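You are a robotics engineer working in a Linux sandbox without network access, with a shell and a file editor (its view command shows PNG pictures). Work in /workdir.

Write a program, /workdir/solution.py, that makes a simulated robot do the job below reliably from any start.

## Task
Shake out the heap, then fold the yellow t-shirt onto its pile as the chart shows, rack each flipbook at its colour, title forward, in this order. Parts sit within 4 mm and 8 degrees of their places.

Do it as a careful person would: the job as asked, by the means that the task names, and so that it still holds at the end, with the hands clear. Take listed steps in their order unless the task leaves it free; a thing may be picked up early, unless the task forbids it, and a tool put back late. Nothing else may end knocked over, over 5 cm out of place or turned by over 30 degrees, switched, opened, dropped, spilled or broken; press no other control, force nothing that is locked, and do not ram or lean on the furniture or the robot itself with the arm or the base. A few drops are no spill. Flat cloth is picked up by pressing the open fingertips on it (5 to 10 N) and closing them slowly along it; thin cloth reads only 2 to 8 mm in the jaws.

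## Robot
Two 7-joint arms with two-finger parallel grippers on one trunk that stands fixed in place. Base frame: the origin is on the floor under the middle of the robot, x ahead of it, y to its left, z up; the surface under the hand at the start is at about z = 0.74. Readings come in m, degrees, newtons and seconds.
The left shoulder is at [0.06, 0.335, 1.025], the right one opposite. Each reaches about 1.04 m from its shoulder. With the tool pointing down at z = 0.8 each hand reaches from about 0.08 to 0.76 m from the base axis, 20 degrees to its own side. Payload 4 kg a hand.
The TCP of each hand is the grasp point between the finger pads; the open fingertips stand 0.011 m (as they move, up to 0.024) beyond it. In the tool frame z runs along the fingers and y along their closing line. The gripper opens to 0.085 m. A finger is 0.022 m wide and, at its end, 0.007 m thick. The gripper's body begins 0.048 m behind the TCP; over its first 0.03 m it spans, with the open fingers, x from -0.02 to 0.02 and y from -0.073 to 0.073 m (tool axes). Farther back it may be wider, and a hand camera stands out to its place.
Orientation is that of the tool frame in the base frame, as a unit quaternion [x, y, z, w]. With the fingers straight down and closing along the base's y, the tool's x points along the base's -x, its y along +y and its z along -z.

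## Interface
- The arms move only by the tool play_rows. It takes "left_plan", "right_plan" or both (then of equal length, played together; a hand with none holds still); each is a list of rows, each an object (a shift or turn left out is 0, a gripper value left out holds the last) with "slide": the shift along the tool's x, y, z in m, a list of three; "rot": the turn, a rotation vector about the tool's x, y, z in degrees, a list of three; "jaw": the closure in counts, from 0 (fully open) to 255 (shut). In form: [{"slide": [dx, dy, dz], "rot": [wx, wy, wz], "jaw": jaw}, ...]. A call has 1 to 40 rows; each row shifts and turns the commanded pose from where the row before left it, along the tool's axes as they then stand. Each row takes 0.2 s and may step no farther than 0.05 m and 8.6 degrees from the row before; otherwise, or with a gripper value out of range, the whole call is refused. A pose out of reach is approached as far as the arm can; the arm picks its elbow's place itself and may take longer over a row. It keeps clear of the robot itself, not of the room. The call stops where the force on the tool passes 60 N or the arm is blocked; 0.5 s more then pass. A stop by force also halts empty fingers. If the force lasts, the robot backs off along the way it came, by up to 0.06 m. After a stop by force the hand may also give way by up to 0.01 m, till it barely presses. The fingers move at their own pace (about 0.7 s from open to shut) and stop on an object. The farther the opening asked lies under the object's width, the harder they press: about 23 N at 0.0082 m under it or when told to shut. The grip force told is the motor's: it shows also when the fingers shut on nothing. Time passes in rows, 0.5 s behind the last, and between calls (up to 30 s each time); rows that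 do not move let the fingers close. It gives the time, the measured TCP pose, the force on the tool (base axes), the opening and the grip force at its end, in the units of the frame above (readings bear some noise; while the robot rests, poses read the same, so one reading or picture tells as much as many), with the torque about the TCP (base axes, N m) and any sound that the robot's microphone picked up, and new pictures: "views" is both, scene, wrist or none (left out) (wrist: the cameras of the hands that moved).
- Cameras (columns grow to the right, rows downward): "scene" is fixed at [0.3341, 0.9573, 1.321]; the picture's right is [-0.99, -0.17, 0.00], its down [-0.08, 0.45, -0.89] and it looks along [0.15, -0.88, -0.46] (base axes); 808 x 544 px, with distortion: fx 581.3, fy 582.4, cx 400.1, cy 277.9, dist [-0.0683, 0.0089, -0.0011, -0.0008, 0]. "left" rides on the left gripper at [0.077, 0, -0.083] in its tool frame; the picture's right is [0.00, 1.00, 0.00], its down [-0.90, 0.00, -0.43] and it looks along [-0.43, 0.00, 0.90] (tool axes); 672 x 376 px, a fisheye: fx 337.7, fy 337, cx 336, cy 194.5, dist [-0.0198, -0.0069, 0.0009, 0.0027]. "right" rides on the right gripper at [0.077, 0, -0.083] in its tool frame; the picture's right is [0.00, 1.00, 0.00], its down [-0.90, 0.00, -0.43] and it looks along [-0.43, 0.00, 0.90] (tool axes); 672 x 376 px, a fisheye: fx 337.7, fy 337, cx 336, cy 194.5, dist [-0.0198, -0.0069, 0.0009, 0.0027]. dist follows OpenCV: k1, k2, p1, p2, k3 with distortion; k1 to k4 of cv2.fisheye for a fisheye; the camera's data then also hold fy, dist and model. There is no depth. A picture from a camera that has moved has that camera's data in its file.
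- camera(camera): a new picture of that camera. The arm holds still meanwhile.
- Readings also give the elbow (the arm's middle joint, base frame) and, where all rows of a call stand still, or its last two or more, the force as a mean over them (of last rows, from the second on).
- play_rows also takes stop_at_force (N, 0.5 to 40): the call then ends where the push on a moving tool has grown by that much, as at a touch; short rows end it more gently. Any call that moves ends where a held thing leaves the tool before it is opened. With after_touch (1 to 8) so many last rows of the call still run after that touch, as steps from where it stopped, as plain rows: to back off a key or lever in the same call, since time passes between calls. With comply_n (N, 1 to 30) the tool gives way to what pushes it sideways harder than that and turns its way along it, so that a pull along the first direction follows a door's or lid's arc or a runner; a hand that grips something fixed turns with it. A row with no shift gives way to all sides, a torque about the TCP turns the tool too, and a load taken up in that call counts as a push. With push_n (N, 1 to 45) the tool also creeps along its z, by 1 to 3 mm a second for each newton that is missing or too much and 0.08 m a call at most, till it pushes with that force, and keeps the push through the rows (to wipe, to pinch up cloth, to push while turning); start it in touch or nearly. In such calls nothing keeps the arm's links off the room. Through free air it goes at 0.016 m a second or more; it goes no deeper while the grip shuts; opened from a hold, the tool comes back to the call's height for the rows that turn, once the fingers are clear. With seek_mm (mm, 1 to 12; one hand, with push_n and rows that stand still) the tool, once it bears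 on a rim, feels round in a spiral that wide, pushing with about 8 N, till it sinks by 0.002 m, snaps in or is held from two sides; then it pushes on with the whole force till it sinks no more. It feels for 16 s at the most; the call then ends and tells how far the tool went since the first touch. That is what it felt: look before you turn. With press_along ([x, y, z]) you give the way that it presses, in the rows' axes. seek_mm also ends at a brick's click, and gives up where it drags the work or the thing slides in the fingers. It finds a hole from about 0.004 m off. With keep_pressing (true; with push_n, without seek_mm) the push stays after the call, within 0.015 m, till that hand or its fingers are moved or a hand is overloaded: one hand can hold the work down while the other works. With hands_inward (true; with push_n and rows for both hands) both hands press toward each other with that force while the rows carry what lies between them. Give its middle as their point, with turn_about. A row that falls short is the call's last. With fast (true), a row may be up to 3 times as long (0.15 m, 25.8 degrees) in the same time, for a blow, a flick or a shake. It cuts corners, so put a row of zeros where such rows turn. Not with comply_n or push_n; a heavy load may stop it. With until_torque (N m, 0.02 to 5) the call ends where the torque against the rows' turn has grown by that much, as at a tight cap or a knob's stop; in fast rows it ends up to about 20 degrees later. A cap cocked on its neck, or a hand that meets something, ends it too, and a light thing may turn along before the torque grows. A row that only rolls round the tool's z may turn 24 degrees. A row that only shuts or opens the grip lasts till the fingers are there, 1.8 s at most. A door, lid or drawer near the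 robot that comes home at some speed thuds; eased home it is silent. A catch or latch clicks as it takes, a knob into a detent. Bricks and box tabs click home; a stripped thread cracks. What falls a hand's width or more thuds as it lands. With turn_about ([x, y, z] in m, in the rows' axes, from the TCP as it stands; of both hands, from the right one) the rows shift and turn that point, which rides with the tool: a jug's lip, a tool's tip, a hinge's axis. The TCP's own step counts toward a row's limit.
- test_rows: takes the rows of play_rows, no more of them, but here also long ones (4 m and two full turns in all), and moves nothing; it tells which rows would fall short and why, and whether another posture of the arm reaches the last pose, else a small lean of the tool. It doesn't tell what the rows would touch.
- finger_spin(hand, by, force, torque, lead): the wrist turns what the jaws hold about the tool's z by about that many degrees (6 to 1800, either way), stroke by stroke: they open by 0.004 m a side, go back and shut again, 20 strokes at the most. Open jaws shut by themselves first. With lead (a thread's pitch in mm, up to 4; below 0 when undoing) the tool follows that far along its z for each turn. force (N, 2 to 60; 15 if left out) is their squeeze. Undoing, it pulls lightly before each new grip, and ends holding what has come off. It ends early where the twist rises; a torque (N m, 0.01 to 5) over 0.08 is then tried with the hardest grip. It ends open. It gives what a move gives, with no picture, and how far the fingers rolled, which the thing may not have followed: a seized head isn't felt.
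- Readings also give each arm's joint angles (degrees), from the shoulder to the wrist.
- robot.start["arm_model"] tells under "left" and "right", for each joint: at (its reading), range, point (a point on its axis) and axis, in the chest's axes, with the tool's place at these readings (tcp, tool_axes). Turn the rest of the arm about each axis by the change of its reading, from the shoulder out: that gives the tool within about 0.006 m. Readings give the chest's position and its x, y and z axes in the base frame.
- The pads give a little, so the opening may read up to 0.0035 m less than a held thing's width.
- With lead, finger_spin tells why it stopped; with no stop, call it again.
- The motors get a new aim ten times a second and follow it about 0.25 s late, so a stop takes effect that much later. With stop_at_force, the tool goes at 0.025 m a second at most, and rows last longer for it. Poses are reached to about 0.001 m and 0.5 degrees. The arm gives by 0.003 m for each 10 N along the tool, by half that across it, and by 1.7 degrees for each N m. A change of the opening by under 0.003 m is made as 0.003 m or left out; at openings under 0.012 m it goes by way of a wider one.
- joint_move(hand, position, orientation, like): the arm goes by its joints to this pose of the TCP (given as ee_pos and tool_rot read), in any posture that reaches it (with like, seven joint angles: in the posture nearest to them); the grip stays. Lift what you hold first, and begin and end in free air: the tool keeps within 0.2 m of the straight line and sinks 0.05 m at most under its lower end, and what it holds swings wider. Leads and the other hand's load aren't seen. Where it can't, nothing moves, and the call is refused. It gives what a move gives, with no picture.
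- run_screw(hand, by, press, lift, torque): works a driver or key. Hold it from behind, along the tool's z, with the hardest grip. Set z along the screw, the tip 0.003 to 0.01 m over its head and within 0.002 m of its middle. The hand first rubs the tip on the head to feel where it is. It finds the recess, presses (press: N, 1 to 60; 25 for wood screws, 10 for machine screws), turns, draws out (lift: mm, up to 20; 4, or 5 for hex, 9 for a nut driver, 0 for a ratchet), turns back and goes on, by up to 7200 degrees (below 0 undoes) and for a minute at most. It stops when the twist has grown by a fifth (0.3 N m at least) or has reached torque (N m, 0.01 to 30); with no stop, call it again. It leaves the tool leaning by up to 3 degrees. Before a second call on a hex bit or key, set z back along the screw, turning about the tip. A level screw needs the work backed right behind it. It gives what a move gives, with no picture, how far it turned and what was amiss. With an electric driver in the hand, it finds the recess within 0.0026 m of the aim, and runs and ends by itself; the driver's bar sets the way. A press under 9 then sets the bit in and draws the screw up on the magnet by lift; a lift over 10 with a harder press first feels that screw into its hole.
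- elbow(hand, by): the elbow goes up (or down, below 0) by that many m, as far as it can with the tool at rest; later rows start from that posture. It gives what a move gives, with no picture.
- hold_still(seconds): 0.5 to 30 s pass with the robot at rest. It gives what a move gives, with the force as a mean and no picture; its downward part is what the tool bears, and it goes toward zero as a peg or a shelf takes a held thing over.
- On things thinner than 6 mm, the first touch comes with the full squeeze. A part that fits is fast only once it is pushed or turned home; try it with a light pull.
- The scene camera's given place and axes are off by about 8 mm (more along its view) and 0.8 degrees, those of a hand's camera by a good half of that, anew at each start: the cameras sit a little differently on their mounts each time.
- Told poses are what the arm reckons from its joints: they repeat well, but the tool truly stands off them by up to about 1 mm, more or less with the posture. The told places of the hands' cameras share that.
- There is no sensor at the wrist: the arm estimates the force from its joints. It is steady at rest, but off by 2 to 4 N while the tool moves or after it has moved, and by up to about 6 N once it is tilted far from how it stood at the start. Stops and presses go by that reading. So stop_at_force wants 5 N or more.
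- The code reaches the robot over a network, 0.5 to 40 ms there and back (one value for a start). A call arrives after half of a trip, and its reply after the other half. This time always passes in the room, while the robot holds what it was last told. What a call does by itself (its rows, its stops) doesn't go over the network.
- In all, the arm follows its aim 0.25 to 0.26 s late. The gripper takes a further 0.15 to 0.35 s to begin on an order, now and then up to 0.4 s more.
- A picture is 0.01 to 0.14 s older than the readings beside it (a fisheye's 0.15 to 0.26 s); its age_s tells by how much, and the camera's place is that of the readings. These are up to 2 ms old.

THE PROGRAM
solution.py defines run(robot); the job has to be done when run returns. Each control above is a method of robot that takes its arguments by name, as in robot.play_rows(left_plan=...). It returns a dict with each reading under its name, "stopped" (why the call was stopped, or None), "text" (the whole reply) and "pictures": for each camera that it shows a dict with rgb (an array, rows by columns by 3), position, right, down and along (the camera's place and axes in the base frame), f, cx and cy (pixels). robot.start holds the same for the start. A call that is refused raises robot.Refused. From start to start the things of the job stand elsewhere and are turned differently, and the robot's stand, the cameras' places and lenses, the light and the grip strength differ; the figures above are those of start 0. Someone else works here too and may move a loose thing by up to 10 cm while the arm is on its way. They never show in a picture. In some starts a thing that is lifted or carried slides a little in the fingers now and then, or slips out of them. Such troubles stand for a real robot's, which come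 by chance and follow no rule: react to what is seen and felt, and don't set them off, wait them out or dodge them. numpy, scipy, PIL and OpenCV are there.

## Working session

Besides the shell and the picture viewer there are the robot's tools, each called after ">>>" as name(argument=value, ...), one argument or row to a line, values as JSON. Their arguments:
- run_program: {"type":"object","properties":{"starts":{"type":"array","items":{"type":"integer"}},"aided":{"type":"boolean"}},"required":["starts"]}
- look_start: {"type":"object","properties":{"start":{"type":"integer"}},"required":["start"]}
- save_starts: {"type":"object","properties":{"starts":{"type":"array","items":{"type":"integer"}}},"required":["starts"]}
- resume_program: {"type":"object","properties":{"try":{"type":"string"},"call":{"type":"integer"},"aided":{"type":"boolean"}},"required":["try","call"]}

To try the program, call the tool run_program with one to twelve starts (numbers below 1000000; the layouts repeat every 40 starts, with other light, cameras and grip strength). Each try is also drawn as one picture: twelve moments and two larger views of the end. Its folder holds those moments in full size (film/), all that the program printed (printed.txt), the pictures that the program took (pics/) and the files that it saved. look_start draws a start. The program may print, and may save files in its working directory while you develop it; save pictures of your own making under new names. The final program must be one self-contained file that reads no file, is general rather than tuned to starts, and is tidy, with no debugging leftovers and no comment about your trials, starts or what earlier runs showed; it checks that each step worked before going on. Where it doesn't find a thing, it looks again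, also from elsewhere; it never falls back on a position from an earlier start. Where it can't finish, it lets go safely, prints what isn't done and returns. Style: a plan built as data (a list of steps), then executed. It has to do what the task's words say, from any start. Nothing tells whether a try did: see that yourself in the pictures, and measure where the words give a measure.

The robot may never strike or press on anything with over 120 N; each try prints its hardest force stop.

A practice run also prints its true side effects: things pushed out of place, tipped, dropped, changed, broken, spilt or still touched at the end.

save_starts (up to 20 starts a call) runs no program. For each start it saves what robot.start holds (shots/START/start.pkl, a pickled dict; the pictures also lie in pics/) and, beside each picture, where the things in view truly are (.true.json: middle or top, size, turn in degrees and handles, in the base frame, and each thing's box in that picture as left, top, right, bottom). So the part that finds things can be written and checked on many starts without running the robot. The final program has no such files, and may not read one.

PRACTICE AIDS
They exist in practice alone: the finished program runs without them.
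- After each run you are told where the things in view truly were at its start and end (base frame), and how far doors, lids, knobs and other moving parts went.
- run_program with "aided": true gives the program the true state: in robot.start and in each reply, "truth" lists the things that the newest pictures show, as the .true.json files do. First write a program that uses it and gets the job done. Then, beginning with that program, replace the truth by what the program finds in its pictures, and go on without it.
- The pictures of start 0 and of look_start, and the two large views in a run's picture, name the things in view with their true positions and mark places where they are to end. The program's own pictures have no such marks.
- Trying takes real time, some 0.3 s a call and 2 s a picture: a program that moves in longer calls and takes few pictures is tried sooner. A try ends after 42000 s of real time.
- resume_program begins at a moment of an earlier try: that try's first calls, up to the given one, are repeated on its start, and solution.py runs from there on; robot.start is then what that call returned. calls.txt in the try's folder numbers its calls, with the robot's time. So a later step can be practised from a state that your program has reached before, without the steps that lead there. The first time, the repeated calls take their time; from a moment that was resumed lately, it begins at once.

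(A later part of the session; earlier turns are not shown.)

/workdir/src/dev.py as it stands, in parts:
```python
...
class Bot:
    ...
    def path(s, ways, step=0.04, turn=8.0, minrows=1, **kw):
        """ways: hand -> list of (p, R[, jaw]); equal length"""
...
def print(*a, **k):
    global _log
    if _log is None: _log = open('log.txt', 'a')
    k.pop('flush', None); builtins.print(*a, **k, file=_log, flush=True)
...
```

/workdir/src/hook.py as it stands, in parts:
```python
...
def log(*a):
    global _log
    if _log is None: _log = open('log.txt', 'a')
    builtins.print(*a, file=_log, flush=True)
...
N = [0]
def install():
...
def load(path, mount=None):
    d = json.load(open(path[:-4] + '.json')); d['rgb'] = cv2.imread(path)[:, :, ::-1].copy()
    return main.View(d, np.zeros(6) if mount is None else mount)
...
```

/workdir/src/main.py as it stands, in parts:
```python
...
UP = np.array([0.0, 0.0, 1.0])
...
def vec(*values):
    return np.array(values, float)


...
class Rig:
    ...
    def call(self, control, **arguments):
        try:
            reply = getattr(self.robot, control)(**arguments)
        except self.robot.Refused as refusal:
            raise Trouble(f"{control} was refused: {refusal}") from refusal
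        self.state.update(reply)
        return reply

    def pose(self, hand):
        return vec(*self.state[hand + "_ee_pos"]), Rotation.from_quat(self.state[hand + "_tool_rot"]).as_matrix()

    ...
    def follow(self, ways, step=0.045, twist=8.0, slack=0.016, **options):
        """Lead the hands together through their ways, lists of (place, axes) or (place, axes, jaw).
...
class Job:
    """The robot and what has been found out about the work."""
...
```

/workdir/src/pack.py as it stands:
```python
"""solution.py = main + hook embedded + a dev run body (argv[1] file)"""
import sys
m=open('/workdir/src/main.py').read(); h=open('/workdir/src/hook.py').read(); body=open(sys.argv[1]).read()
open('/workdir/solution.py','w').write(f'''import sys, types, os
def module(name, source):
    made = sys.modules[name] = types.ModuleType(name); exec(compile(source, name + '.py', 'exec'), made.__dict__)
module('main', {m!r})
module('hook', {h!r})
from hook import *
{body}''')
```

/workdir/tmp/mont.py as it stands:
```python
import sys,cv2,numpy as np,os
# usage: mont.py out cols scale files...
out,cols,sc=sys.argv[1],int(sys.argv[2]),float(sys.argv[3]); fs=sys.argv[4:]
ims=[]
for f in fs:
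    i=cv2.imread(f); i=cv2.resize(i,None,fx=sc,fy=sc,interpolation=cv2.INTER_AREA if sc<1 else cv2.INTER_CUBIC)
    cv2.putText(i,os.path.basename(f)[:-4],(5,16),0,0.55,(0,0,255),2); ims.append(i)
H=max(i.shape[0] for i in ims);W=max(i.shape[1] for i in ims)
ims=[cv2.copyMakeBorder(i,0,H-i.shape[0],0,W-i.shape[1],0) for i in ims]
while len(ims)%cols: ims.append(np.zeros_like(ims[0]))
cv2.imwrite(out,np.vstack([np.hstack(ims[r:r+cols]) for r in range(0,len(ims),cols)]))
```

View /workdir/tmp/m.png

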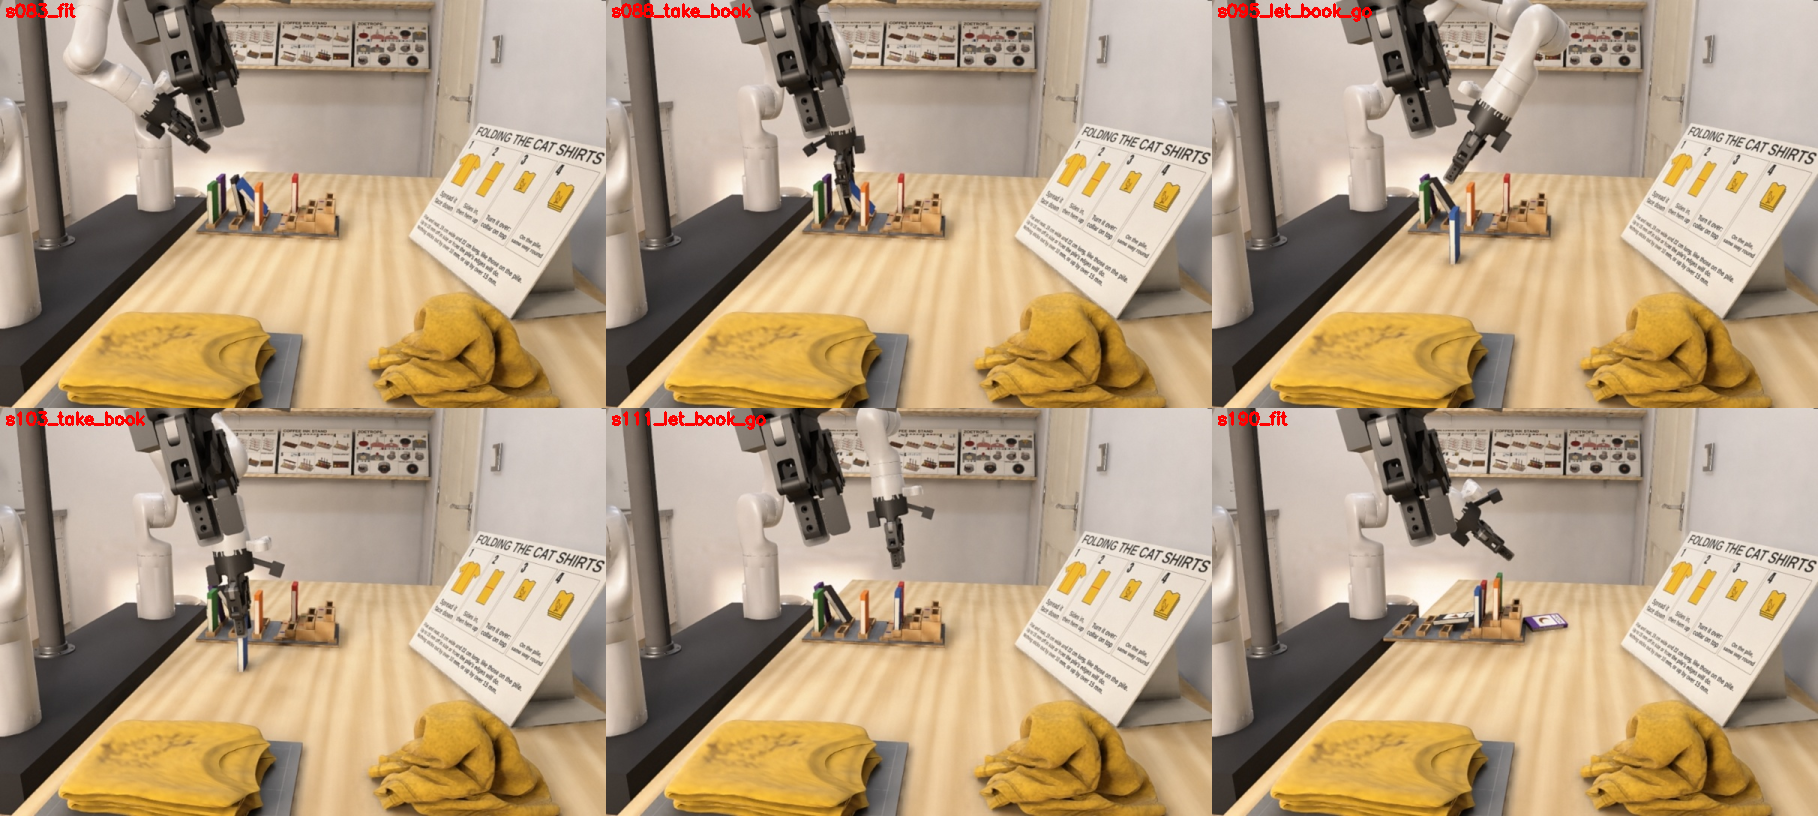

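```bash
cd /workdir; grep -v TRUTH runs/031_start61/log.txt | awk '$1==146{p=1} $1==178{p=0} p' | cut -c1-190; ls runs/031_start61/pics | grep png | sed -n 30,70p | tr '\n' ' '
```

```text
146 joint_move  travel<look_down<look_at_rack<rack_book<execute t 291.1 real 1  
       l [0.4554 0.2072 1.0022] F [2.4, 1.1, -1.5] op 0.0851 0.0 q [26, 3, 1, 118, 18, 37, -38]
147 hold_still  settle<look_down<look_at_rack<rack_book<execute t 292.2 real 1  
148 camera left look<look_down<look_at_rack<rack_book<execute t 292.2 real 1  
149 joint_move  travel<look_down<find_standing_book<rack_book<execute t 294.8 real 2  
       l [0.2859 0.2039 1.0021] F [0.8, 0.3, -2.0] op 0.0851 0.0 q [53, -16, 0, 134, 27, 50, -69]
150 hold_still  settle<look_down<find_standing_book<rack_book<execute t 295.8 real 1  
151 camera left look<look_down<find_standing_book<rack_book<execute t 295.8 real 1  
152 joint_move  travel<take_book<g<carry_book<rack_book t 299.3 real 2  
       l [0.24   0.2474 0.9702] F [-0.5, -1.8, -1.5] op 0.0851 0.0 q [24, -3, 4, 126, -3, 66, -18]
153 play_rows  follow<follow2<take_book<g<carry_book t 300.4 real 1  
       l [0.2386 0.2483 0.8811] F [-0.3, -1.7, -0.4] op 0.0692 0.1 q [23, 8, 4, 136, -5, 45, -15]
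154 play_rows  follow<follow2<move<take_book<g t 302.6 real 1  
       l [0.2403 0.2474 0.8411] F [0.5, -1.3, 0.0] op 0.0692 0.0 q [19, 15, -1, 140, -5, 34, -15]
155 play_rows  jaws<take_book<g<carry_book<rack_book t 304.2 real 2  
       l [0.24   0.2472 0.8412] F [-0.1, -1.5, -0.2] op 0.0559 22.0 q [19, 15, -1, 140, -5, 34, -16]
DROP 4 0.6719356181922665
156 play_rows  follow<follow2<carry_book<rack_book<execute t 308.1 real 6  {'heard': 'thud'}
       l [0.5344 0.2483 0.9864] F [-0.3, -0.6, -1.8] op 0.0651 0.1 q [11, 33, 4, 73, -4, 84, -8]
157 play_rows  jaws<follow2<carry_book<rack_book<execute t 309.3 real 1  
       l [0.5343 0.248  0.9869] F [-0.1, -0.6, -1.6] op 0.0851 0.1 q [11, 33, 4, 73, -4, 83, -8]
Trouble at 'rack the book of pocket 5': dropped
158 play_rows  jaws<let_go<execute<run t 310.0 real 1  
       l [0.5342 0.2481 0.9869] F [-0.2, -0.6, -1.5] op 0.0851 0.0 q [11, 33, 4, 73, -4, 83, -8]
159 play_rows  jaws<let_go<execute<run t 310.8 real 1  
       r [ 0.4488 -0.5217  1.0643] F [0.2, 0.2, -0.9] op 0.0851 0.0 q [-35, 8, -3, 96, -8, 63, 34]
STEP rack the book of pocket 5 159
160 joint_move  travel<look_down<look_at_rack<rack_book<execute t 313.8 real 2  
       l [0.4553 0.2071 1.0021] F [1.0, 0.5, -0.6] op 0.0851 0.1 q [27, 3, 2, 118, 18, 37, -39]
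161 hold_still  settle<look_down<look_at_rack<rack_book<execute t 314.8 real 1  
162 camera left look<look_down<look_at_rack<rack_book<execute t 314.8 real 1  
163 joint_move  travel<look_down<other_books<rack_fallen_book<rack_book t 318.7 real 2  
       l [0.2853 0.2036 1.002 ] F [0.7, 2.0, -2.0] op 0.0851 0.0 q [53, -16, 0, 134, 27, 50, -69]
164 hold_still  settle<look_down<other_books<rack_fallen_book<rack_book t 319.8 real 1  
165 camera left look<look_down<other_books<rack_fallen_book<rack_book t 319.8 real 1  
166 joint_move  travel<views_round<locate_book<rack_fallen_book<rack_book t 328.8 real 6  
       l [0.3428 0.3087 1.0322] F [-0.8, 2.1, -1.6] op 0.0851 0.0 q [-41, -14, 3, 139, -51, 60, 86]
167 hold_still  settle<views_round<locate_book<rack_fallen_book<rack_book t 329.9 real 1  
168 camera left look<views_round<locate_book<rack_fallen_book<rack_book t 329.9 real 1  
169 joint_move  travel<views_round<locate_book<rack_fallen_book<rack_book t 333.0 real 2  
       l [0.5047 0.3167 1.0546] F [-2.3, 0.5, -1.0] op 0.0851 0.0 q [-18, 22, 0, 85, -28, 82, 41]
170 hold_still  settle<views_round<locate_book<rack_fallen_book<rack_book t 334.1 real 1  
171 camera left look<views_round<locate_book<rack_fallen_book<rack_book t 334.1 real 1  
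172 joint_move  travel<views_round<locate_book<rack_fallen_book<rack_book t 339.7 real 4  
       l [0.5044 0.0958 1.0556] F [1.7, -0.6, -1.6] op 0.0851 0.1 q [42, 39, 1, 55, 22, 103, -56]
173 hold_still  settle<views_round<locate_book<rack_fallen_book<rack_book t 340.8 real 1  
174 camera left look<views_round<locate_book<rack_fallen_book<rack_book t 340.8 real 1  
175 joint_move  travel<views_round<locate_book<rack_fallen_book<rack_book t 344.9 real 3  
       l [0.2848 0.1036 1.0322] F [2.1, 2.8, -1.8] op 0.0851 0.1 q [86, 16, -3, 116, 46, 83, -124]
176 hold_still  settle<views_round<locate_book<rack_fallen_book<rack_book t 345.9 real 1  
177 camera left look<views_round<locate_book<rack_fallen_book<rack_book t 345.9 real 1  
fit 0.0008250361622235652 [0.5417 0.2854 0.7542] [118.8558  73.8719  87.1913]
FIT 4 err [-2.3  2.4  0.2] tilt 89 90 yaw -58 -58.0
1016_left.png 1019_left.png 101_scene.png 1022_left.png 1025_left.png 1028_left.png 1031_left.png 1034_left.png 1037_left.png 1040_left.png 1041_scene.png 1046_left.png 1049_left.png 1052_left.png 1055_left.png 1058_left.png 1061_left.png 1064_left.png 1067_left.png 1070_left.png 1073_left.png 1074_scene.png 1079_left.png 107_scene.png 1082_left.png 1085_left.png 1088_left.png 1091_left.png 1094_left.png 1097_left.png 1100_left.png 1103_left.png 1106_left.png 1107_scene.png 1112_left.png 1115_left.png 1118_left.png 1121_left.png 1124_left.png 1127_left.png 1130_left.png 
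```

```bash
cd /workdir; ls runs/031_start61/pics | grep -E "^1[3-6][0-9]_.*png" | tr '\n' ' '; cd runs/031_start61/pics; F=$(ls | grep -E "^1[3-6][0-9]_left.png" | sed -n 1,9p); cd /workdir; python3 tmp/mont.py tmp/m.png 3 0.9 $(for f in $F; do echo runs/031_start61/pics/$f; done)
```

```text
132_scene.png 135_left.png 138_left.png 146_left.png 154_left.png 157_left.png 165_left.png 
```

View /workdir/tmp/m.png

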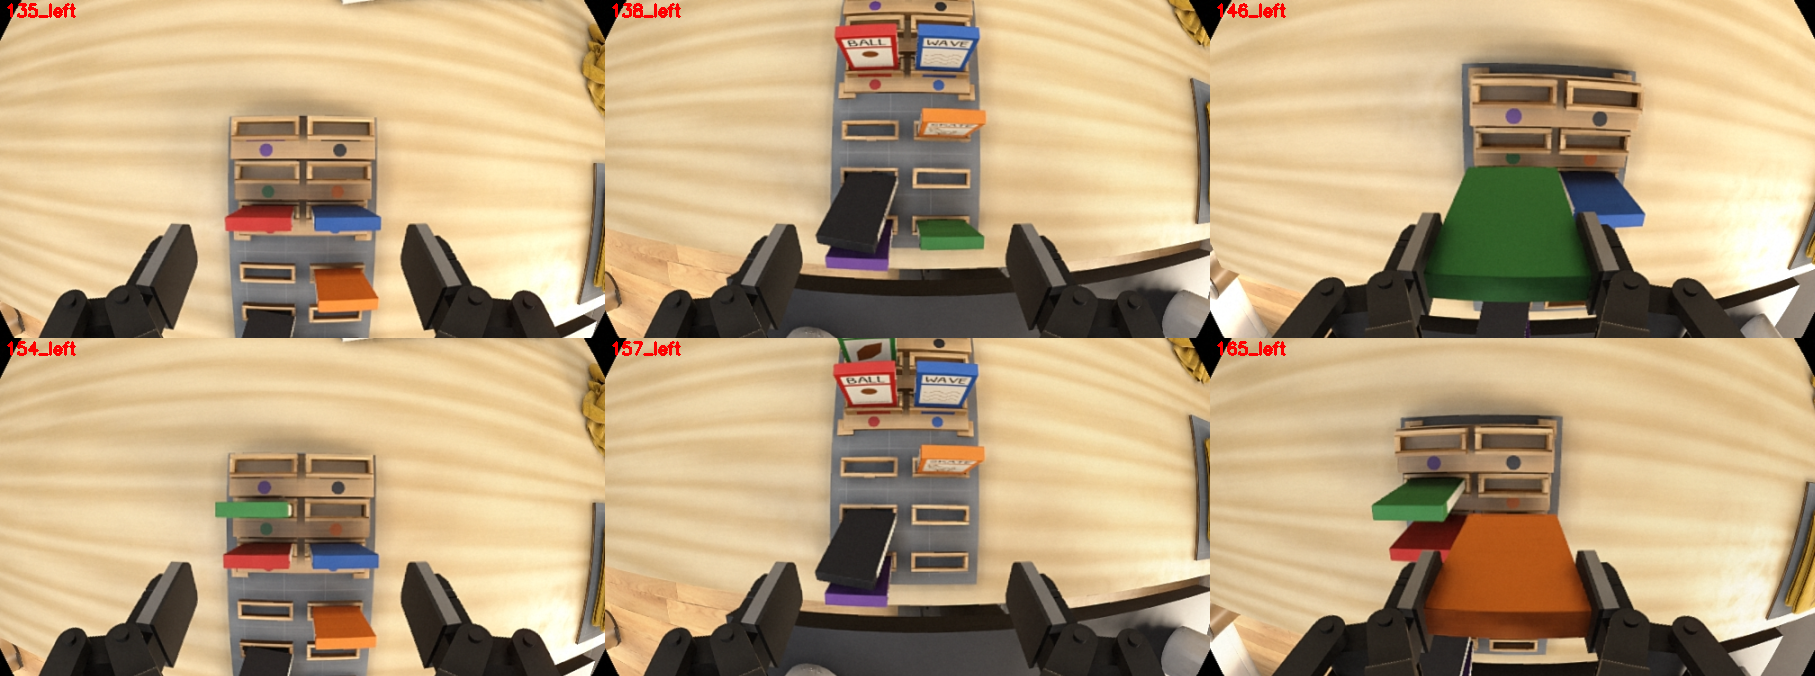

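```bash
cd /workdir; cd runs/031_start61/pics; F=$(ls | grep -E "^(1[7-9]|2[0-1])[0-9]_left.png" | sed -n 1,9p); cd /workdir; python3 tmp/mont.py tmp/m.png 3 0.9 $(for f in $F; do echo runs/031_start61/pics/$f; done)
```

```text
(no output)
```

View /workdir/tmp/m.png

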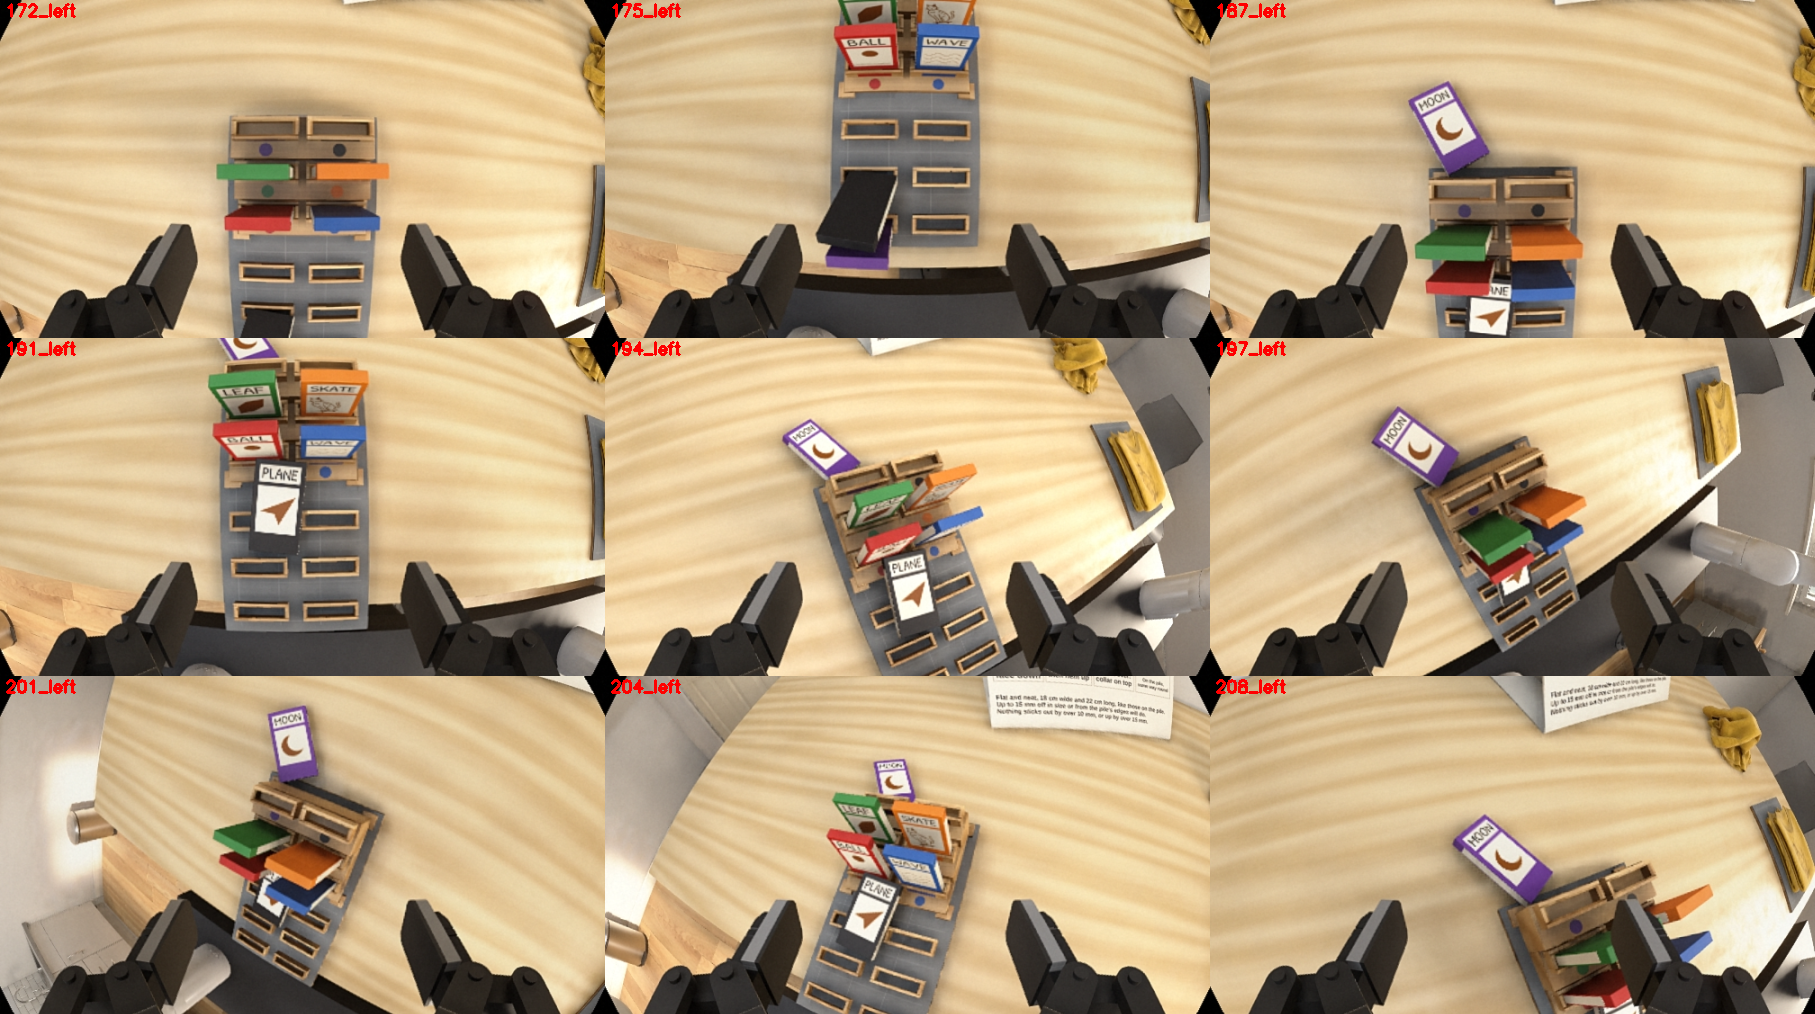

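```bash
cd /workdir; cat > tmp/t36.py <<'E'
import sys,glob,pickle,os
sys.path.insert(0,'/workdir/src')
import numpy as np, main
np.set_printoptions(precision=3,suppress=True)
for d in sorted(glob.glob('runs/0[23][0-9]_*')):
    js=sorted(glob.glob(d+'/job*.pkl'),key=lambda p:int(os.path.basename(p)[3:-4]))
    R=[];P=[]
    for p in js:
        try: j=pickle.load(open(p,'rb'))
        except Exception as e: continue
        n=int(os.path.basename(p)[3:-4])
        if j.get('rack') is not None: R.append((n,*j['rack'].origin[:2],j['rack'].heading))
        if j.get('pile') is not None: P.append((n,*j['pile'].origin[:2],j['pile'].heading))
    out=[]
    for nm,A in (('rack',R),('pile',P)):
        A=np.array(A)
        if len(A)>1:
            dd=np.linalg.norm(np.diff(A[:,1:3],axis=0),axis=1)
            for i in np.where(dd>0.004)[0]: out.append(f'{nm} {A[i,0]:.0f}->{A[i+1,0]:.0f} {A[i+1,1:]-A[i,1:]}')
    if out: print(d,out)
E
python3 tmp/t36.py; tail -5 runs/031_start61/calls.txt; sed -n 150,160p runs/031_start61/calls.txt | cut -c1-300; ls runs/031_start61 | grep -v -E "^(fit|job|s[0-9])"
```

```text
runs/031_start61 ['rack 959->995 [  0.097   0.    -26.102]']
1095 2436.5 s joint_move
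1096 2437.5 s hold_still
1097 2437.6 s camera
1098 2440.1 s play_rows
1099 2440.8 s play_rows
150 295.8 s hold_still
151 295.8 s camera
152 299.3 s joint_move
153 300.4 s play_rows
154 302.6 s play_rows
155 304.2 s play_rows
156 308.1 s play_rows
157 309.3 s play_rows
158 310.0 s play_rows
159 310.8 s play_rows
160 313.8 s joint_move
calls.txt
film
film.png
log.txt
pics
printed.txt
solution.py
```

```bash
cd /workdir
cat > tmp/body_replay.py <<'E'
def run(robot):
    if '/runs/' not in os.getcwd(): return main.run(robot)
    install(); job = Job(robot); rig = job.rig
    def scene(tag):
        sc = rig.call('camera', camera='scene'); cv2.imwrite('s%03d_%s.jpg' % (N[0], tag), sc['pictures']['scene']['rgb'][:, :, ::-1])
        log([(t['name'], t['centre']) for t in sc.get('truth') or [] if 'flip' not in t['name'] and 'shirt' not in t['name']])
    try:
        place, axes = rig.pose('left'); scene('a')
        for p in [place + dz * UP for dz in (0.025, 0.055, 0.085, 0.115, 0.145)] + [vec(x, 0.248, 0.986) for x in (0.3, 0.37, 0.44, 0.53)]:
            rig.follow({'left': [(p, axes)]}, step=0.03); scene('b')
    except Exception: log(traceback.format_exc())
E
python3 src/pack.py tmp/body_replay.py
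```

```text
(no output)
```

>>> resume_program(
  try="031_start61",
  call=155,
  aided=true,
)

```text
start 61: the program ran to its end; ended at 314 s after 19 calls; force stops 0; side effects: pocket purple is still touched; picture: runs/032_start61/film.png
truly, at the start (base frame, m): yellow t-shirt middle [0.714, -0.437, 0.774], its own corners (two of the hem, then the upper outer ends) [[0.78, -0.417, 0.742], [0.726, -0.432, 0.741], [0.659, -0.356, 0.741], [0.795, -0.498, 0.745]], the middle of its top edge [0.625, -0.459, 0.742], 21% lying open; pocket flipbook middle [0.315, 0.163, 0.801], turned -90.0 degrees; pocket flipbook middle [0.37, 0.247, 0.801], turned -90.0 degrees; pocket flipbook middle [0.26, 0.163, 0.801], turned -90.0 degrees; pocket flipbook middle [0.37, 0.163, 0.801], turned -90.0 degrees; pocket flipbook middle [0.26, 0.247, 0.801], turned -90.0 degrees; pocket flipbook middle [0.315, 0.247, 0.801], turned -90.0 degrees; sales rack middle [0.483, 0.205, 0.781], turned -90.0 degrees; sales rack board middle [0.395, 0.205, 0.75], turned -90.0 degrees; folded yellow t-shirt middle [0.37, -0.462, 0.78], turned -89.0 degrees; folded yellow t-shirt middle [0.38, -0.458, 0.759], turned -92.0 degrees; shirt pile board middle [0.375, -0.457, 0.744], turned -90.0 degrees; folding chart middle [0.87, -0.026, 0.873], turned -75.0 degrees
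truly, at the end (base frame, m): yellow t-shirt middle [0.714, -0.437, 0.774], its own corners (two of the hem, then the upper outer ends) [[0.78, -0.417, 0.742], [0.726, -0.432, 0.741], [0.659, -0.356, 0.741], [0.795, -0.498, 0.745]], the middle of its top edge [0.625, -0.459, 0.742], 21% lying open; pocket flipbook middle [0.381, 0.251, 0.809], turned -87.0 degrees; pocket flipbook middle [0.383, 0.176, 0.809], turned -88.0 degrees; pocket flipbook middle [0.424, 0.253, 0.829], turned -88.0 degrees; pocket flipbook middle [0.427, 0.176, 0.829], turned -88.0 degrees; pocket flipbook middle [0.529, 0.247, 0.942], turned -89.0 degrees; pocket flipbook middle [0.323, 0.24, 0.772], turned -86.0 degrees; sales rack middle [0.418, 0.214, 0.781], turned -88.0 degrees; folded yellow t-shirt middle [0.37, -0.462, 0.78], turned -89.0 degrees; sales rack board middle [0.331, 0.211, 0.75], turned -88.0 degrees; folded yellow t-shirt middle [0.38, -0.458, 0.759], turned -92.0 degrees; shirt pile board middle [0.375, -0.457, 0.744], turned -90.0 degrees
```

```bash
cd /workdir; grep -v TRUTH runs/032_start61/log.txt | cut -c1-200 | grep -v camera; python3 tmp/mont.py tmp/m.png 3 0.75 $(ls runs/032_start61/s*.jpg | head -6)
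```

```text
[('sales rack board', [0.394, 0.204, 0.75]), ('sales rack', [0.483, 0.205, 0.781])]
2 play_rows  follow<run t 305.0 real 2  
       l [0.2424 0.2471 0.8635] F [3.6, -4.8, -8.5] op 0.0559 21.3 q [18, 11, 0, 138, -5, 40, -15]
[('sales rack board', [0.392, 0.204, 0.762]), ('sales rack', [0.482, 0.205, 0.786])]
4 play_rows  follow<run t 306.0 real 2  
       l [0.2403 0.2474 0.8969] F [1.2, -2.2, -7.9] op 0.0559 21.8 q [18, 6, 0, 134, -5, 49, -16]
[('sales rack board', [0.381, 0.206, 0.779]), ('sales rack', [0.473, 0.209, 0.794])]
6 play_rows  follow<run t 306.8 real 1  
       l [0.2405 0.2477 0.9263] F [0.2, -1.6, -8.5] op 0.0559 22.0 q [18, 2, 0, 131, -4, 56, -17]
[('sales rack board', [0.37, 0.208, 0.796]), ('sales rack', [0.464, 0.212, 0.801])]
8 play_rows  follow<run t 307.8 real 2  
       l [0.2407 0.248  0.9557] F [0.5, -0.6, -8.4] op 0.0562 21.5 q [18, -2, 0, 127, -4, 63, -17]
[('sales rack board', [0.358, 0.209, 0.812]), ('sales rack', [0.452, 0.214, 0.807])]
10 play_rows  follow<run t 308.8 real 2  
       l [0.2407 0.2476 0.9865] F [2.2, -0.6, -9.7] op 0.0562 22.0 q [18, -4, 0, 123, -4, 70, -18]
[('sales rack board', [0.343, 0.209, 0.829]), ('sales rack', [0.435, 0.214, 0.813])]
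12 play_rows  follow<run t 310.0 real 2  {'heard': 'thud'}
       l [0.3012 0.2489 0.9853] F [-0.5, -1.9, -0.7] op 0.0562 21.5 q [17, 4, 2, 116, -3, 69, -14]
[('sales rack board', [0.331, 0.211, 0.75]), ('sales rack', [0.418, 0.214, 0.781])]
14 play_rows  follow<run t 311.2 real 2  
       l [0.3694 0.2479 0.9861] F [-1.0, -2.0, -1.5] op 0.0562 21.3 q [15, 12, 3, 106, -3, 71, -12]
[('sales rack', [0.418, 0.214, 0.781]), ('sales rack board', [0.331, 0.211, 0.75])]
16 play_rows  follow<run t 312.4 real 2  
       l [0.4398 0.2479 0.9857] F [1.6, -1.9, -0.2] op 0.0562 21.6 q [13, 20, 4, 94, -3, 75, -9]
[('sales rack', [0.418, 0.214, 0.781]), ('sales rack board', [0.331, 0.211, 0.75])]
18 play_rows  follow<run t 313.8 real 2  
       l [0.5303 0.2475 0.9858] F [0.0, -2.1, -0.9] op 0.0559 21.3 q [11, 32, 4, 75, -4, 82, -7]
[('sales rack', [0.418, 0.214, 0.781]), ('sales rack board', [0.331, 0.211, 0.75])]
```

View /workdir/tmp/m.png

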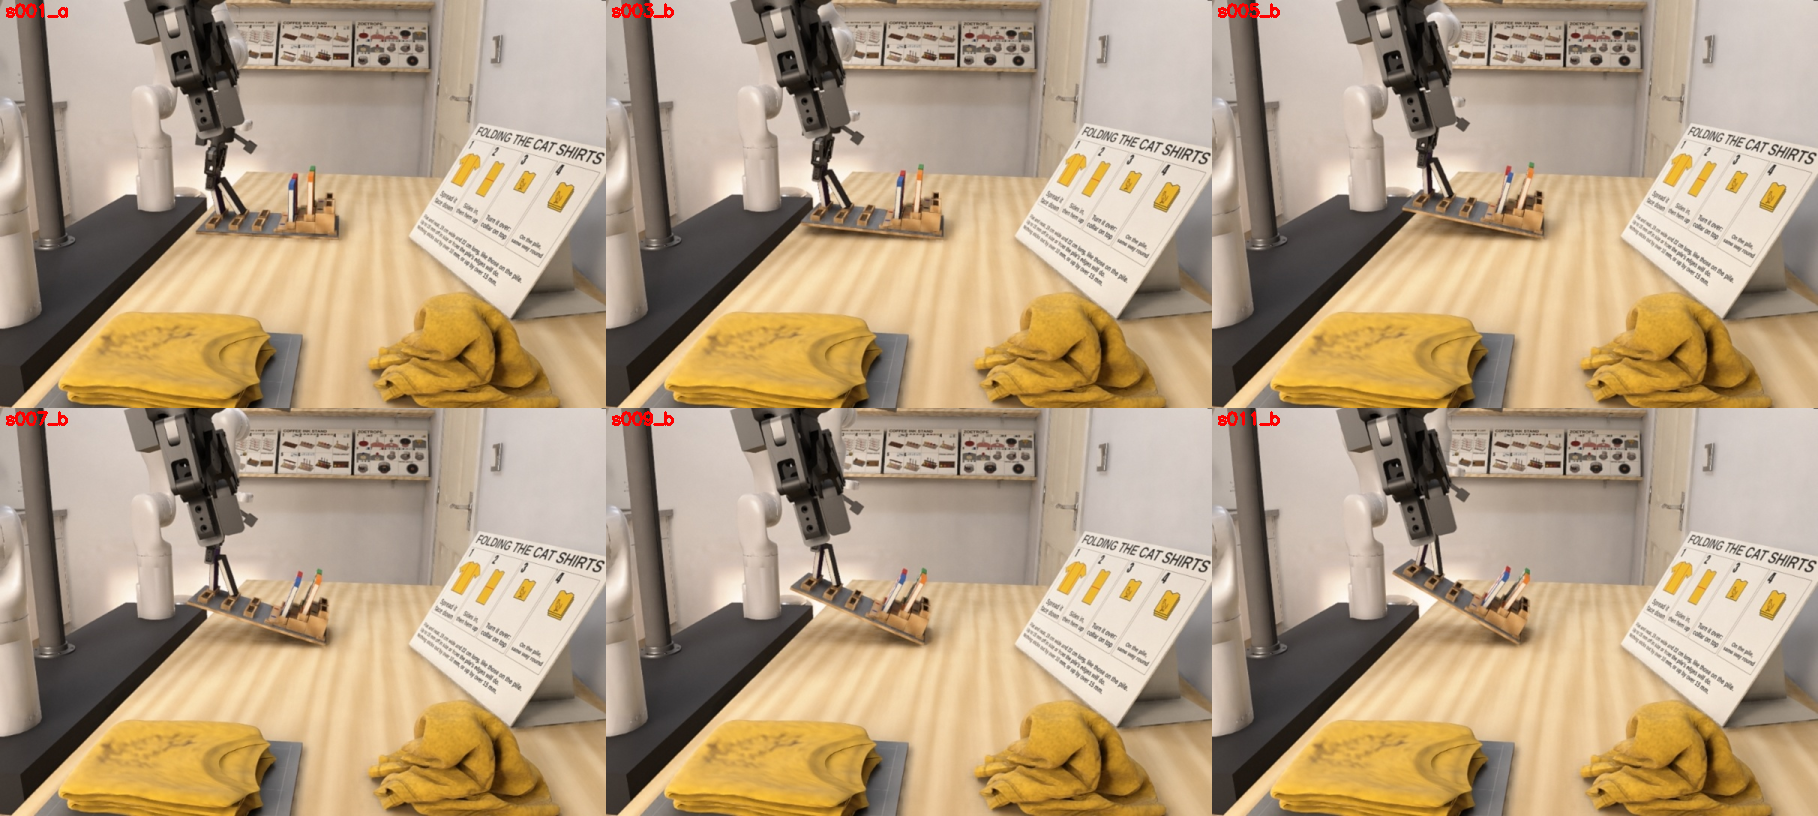

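```bash
cd /workdir
cat > tmp/t37.py <<'E'
import sys,glob,pickle,os
sys.path.insert(0,'/workdir/src')
import numpy as np, main, cv2
from hook import *
ims=[]
for s in (109,110,161,163,164,166,116,167):
    fs=sorted(glob.glob(f'runs/031_start{s}/fit*_8.pkl'),key=lambda p:int(os.path.basename(p)[3:].split('_')[0]))
    seen={}
    for f in fs:
        vs,rack,col,slot,T,around=pickle.load(open(f,'rb'))
        if slot in seen: continue
        seen[slot]=1
        im=np.ascontiguousarray(vs[0]['rgb'][:,90:580,::-1])
        cv2.putText(im,f'{s} slot{slot} '+os.path.basename(f),(3,16),0,0.55,(0,0,255),2); ims.append(im)
ims=ims[:16]
while len(ims)%4: ims.append(np.zeros_like(ims[0]))
cv2.imwrite('tmp/m.png',np.vstack([np.hstack(ims[i:i+4]) for i in range(0,len(ims),4)]))
E
python3 tmp/t37.py; cat tmp/t29.py
```

```text
import sys,time; sys.path.insert(0,'/workdir/tmp')
from t27 import *
for f in sorted(glob.glob('/workdir/tmp/pose*.pkl'),key=lambda f:int(re.findall(r'\d+',f)[-1])):
    rack,filled,slot,mid,ax,books=pickle.load(open(f,'rb')); J=type("J",(),dict(rack=rack,filled=filled))
    res='NONE'; n=0; t=time.time()
    pocket,floor=pocket_of(J,slot); over=over_pocket(J,slot)
    for grip,direct in free_grips(J,books,mid,ax):
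        n+=1
        d='%.0f f %s off %s'%(1000*grip.size,np.round(grip.axes[:,2],1),np.round(1000*ax.T@(grip.place-mid)))
        if direct and reaches('left',over,pocket.axes@ax.T@grip.axes): res='direct '+d; break
        st=place_to_stand(J,books,grip)
        if st: res='stand '+d+' h %.0f f %s'%(st[0].heading,np.round(st[1][1][:,2],1)); break
    print(re.findall(r'\d+',f)[-1],np.round(mid,2),np.round(ax[:,2],1),n,res,'%.0fs'%(time.time()-t))
```

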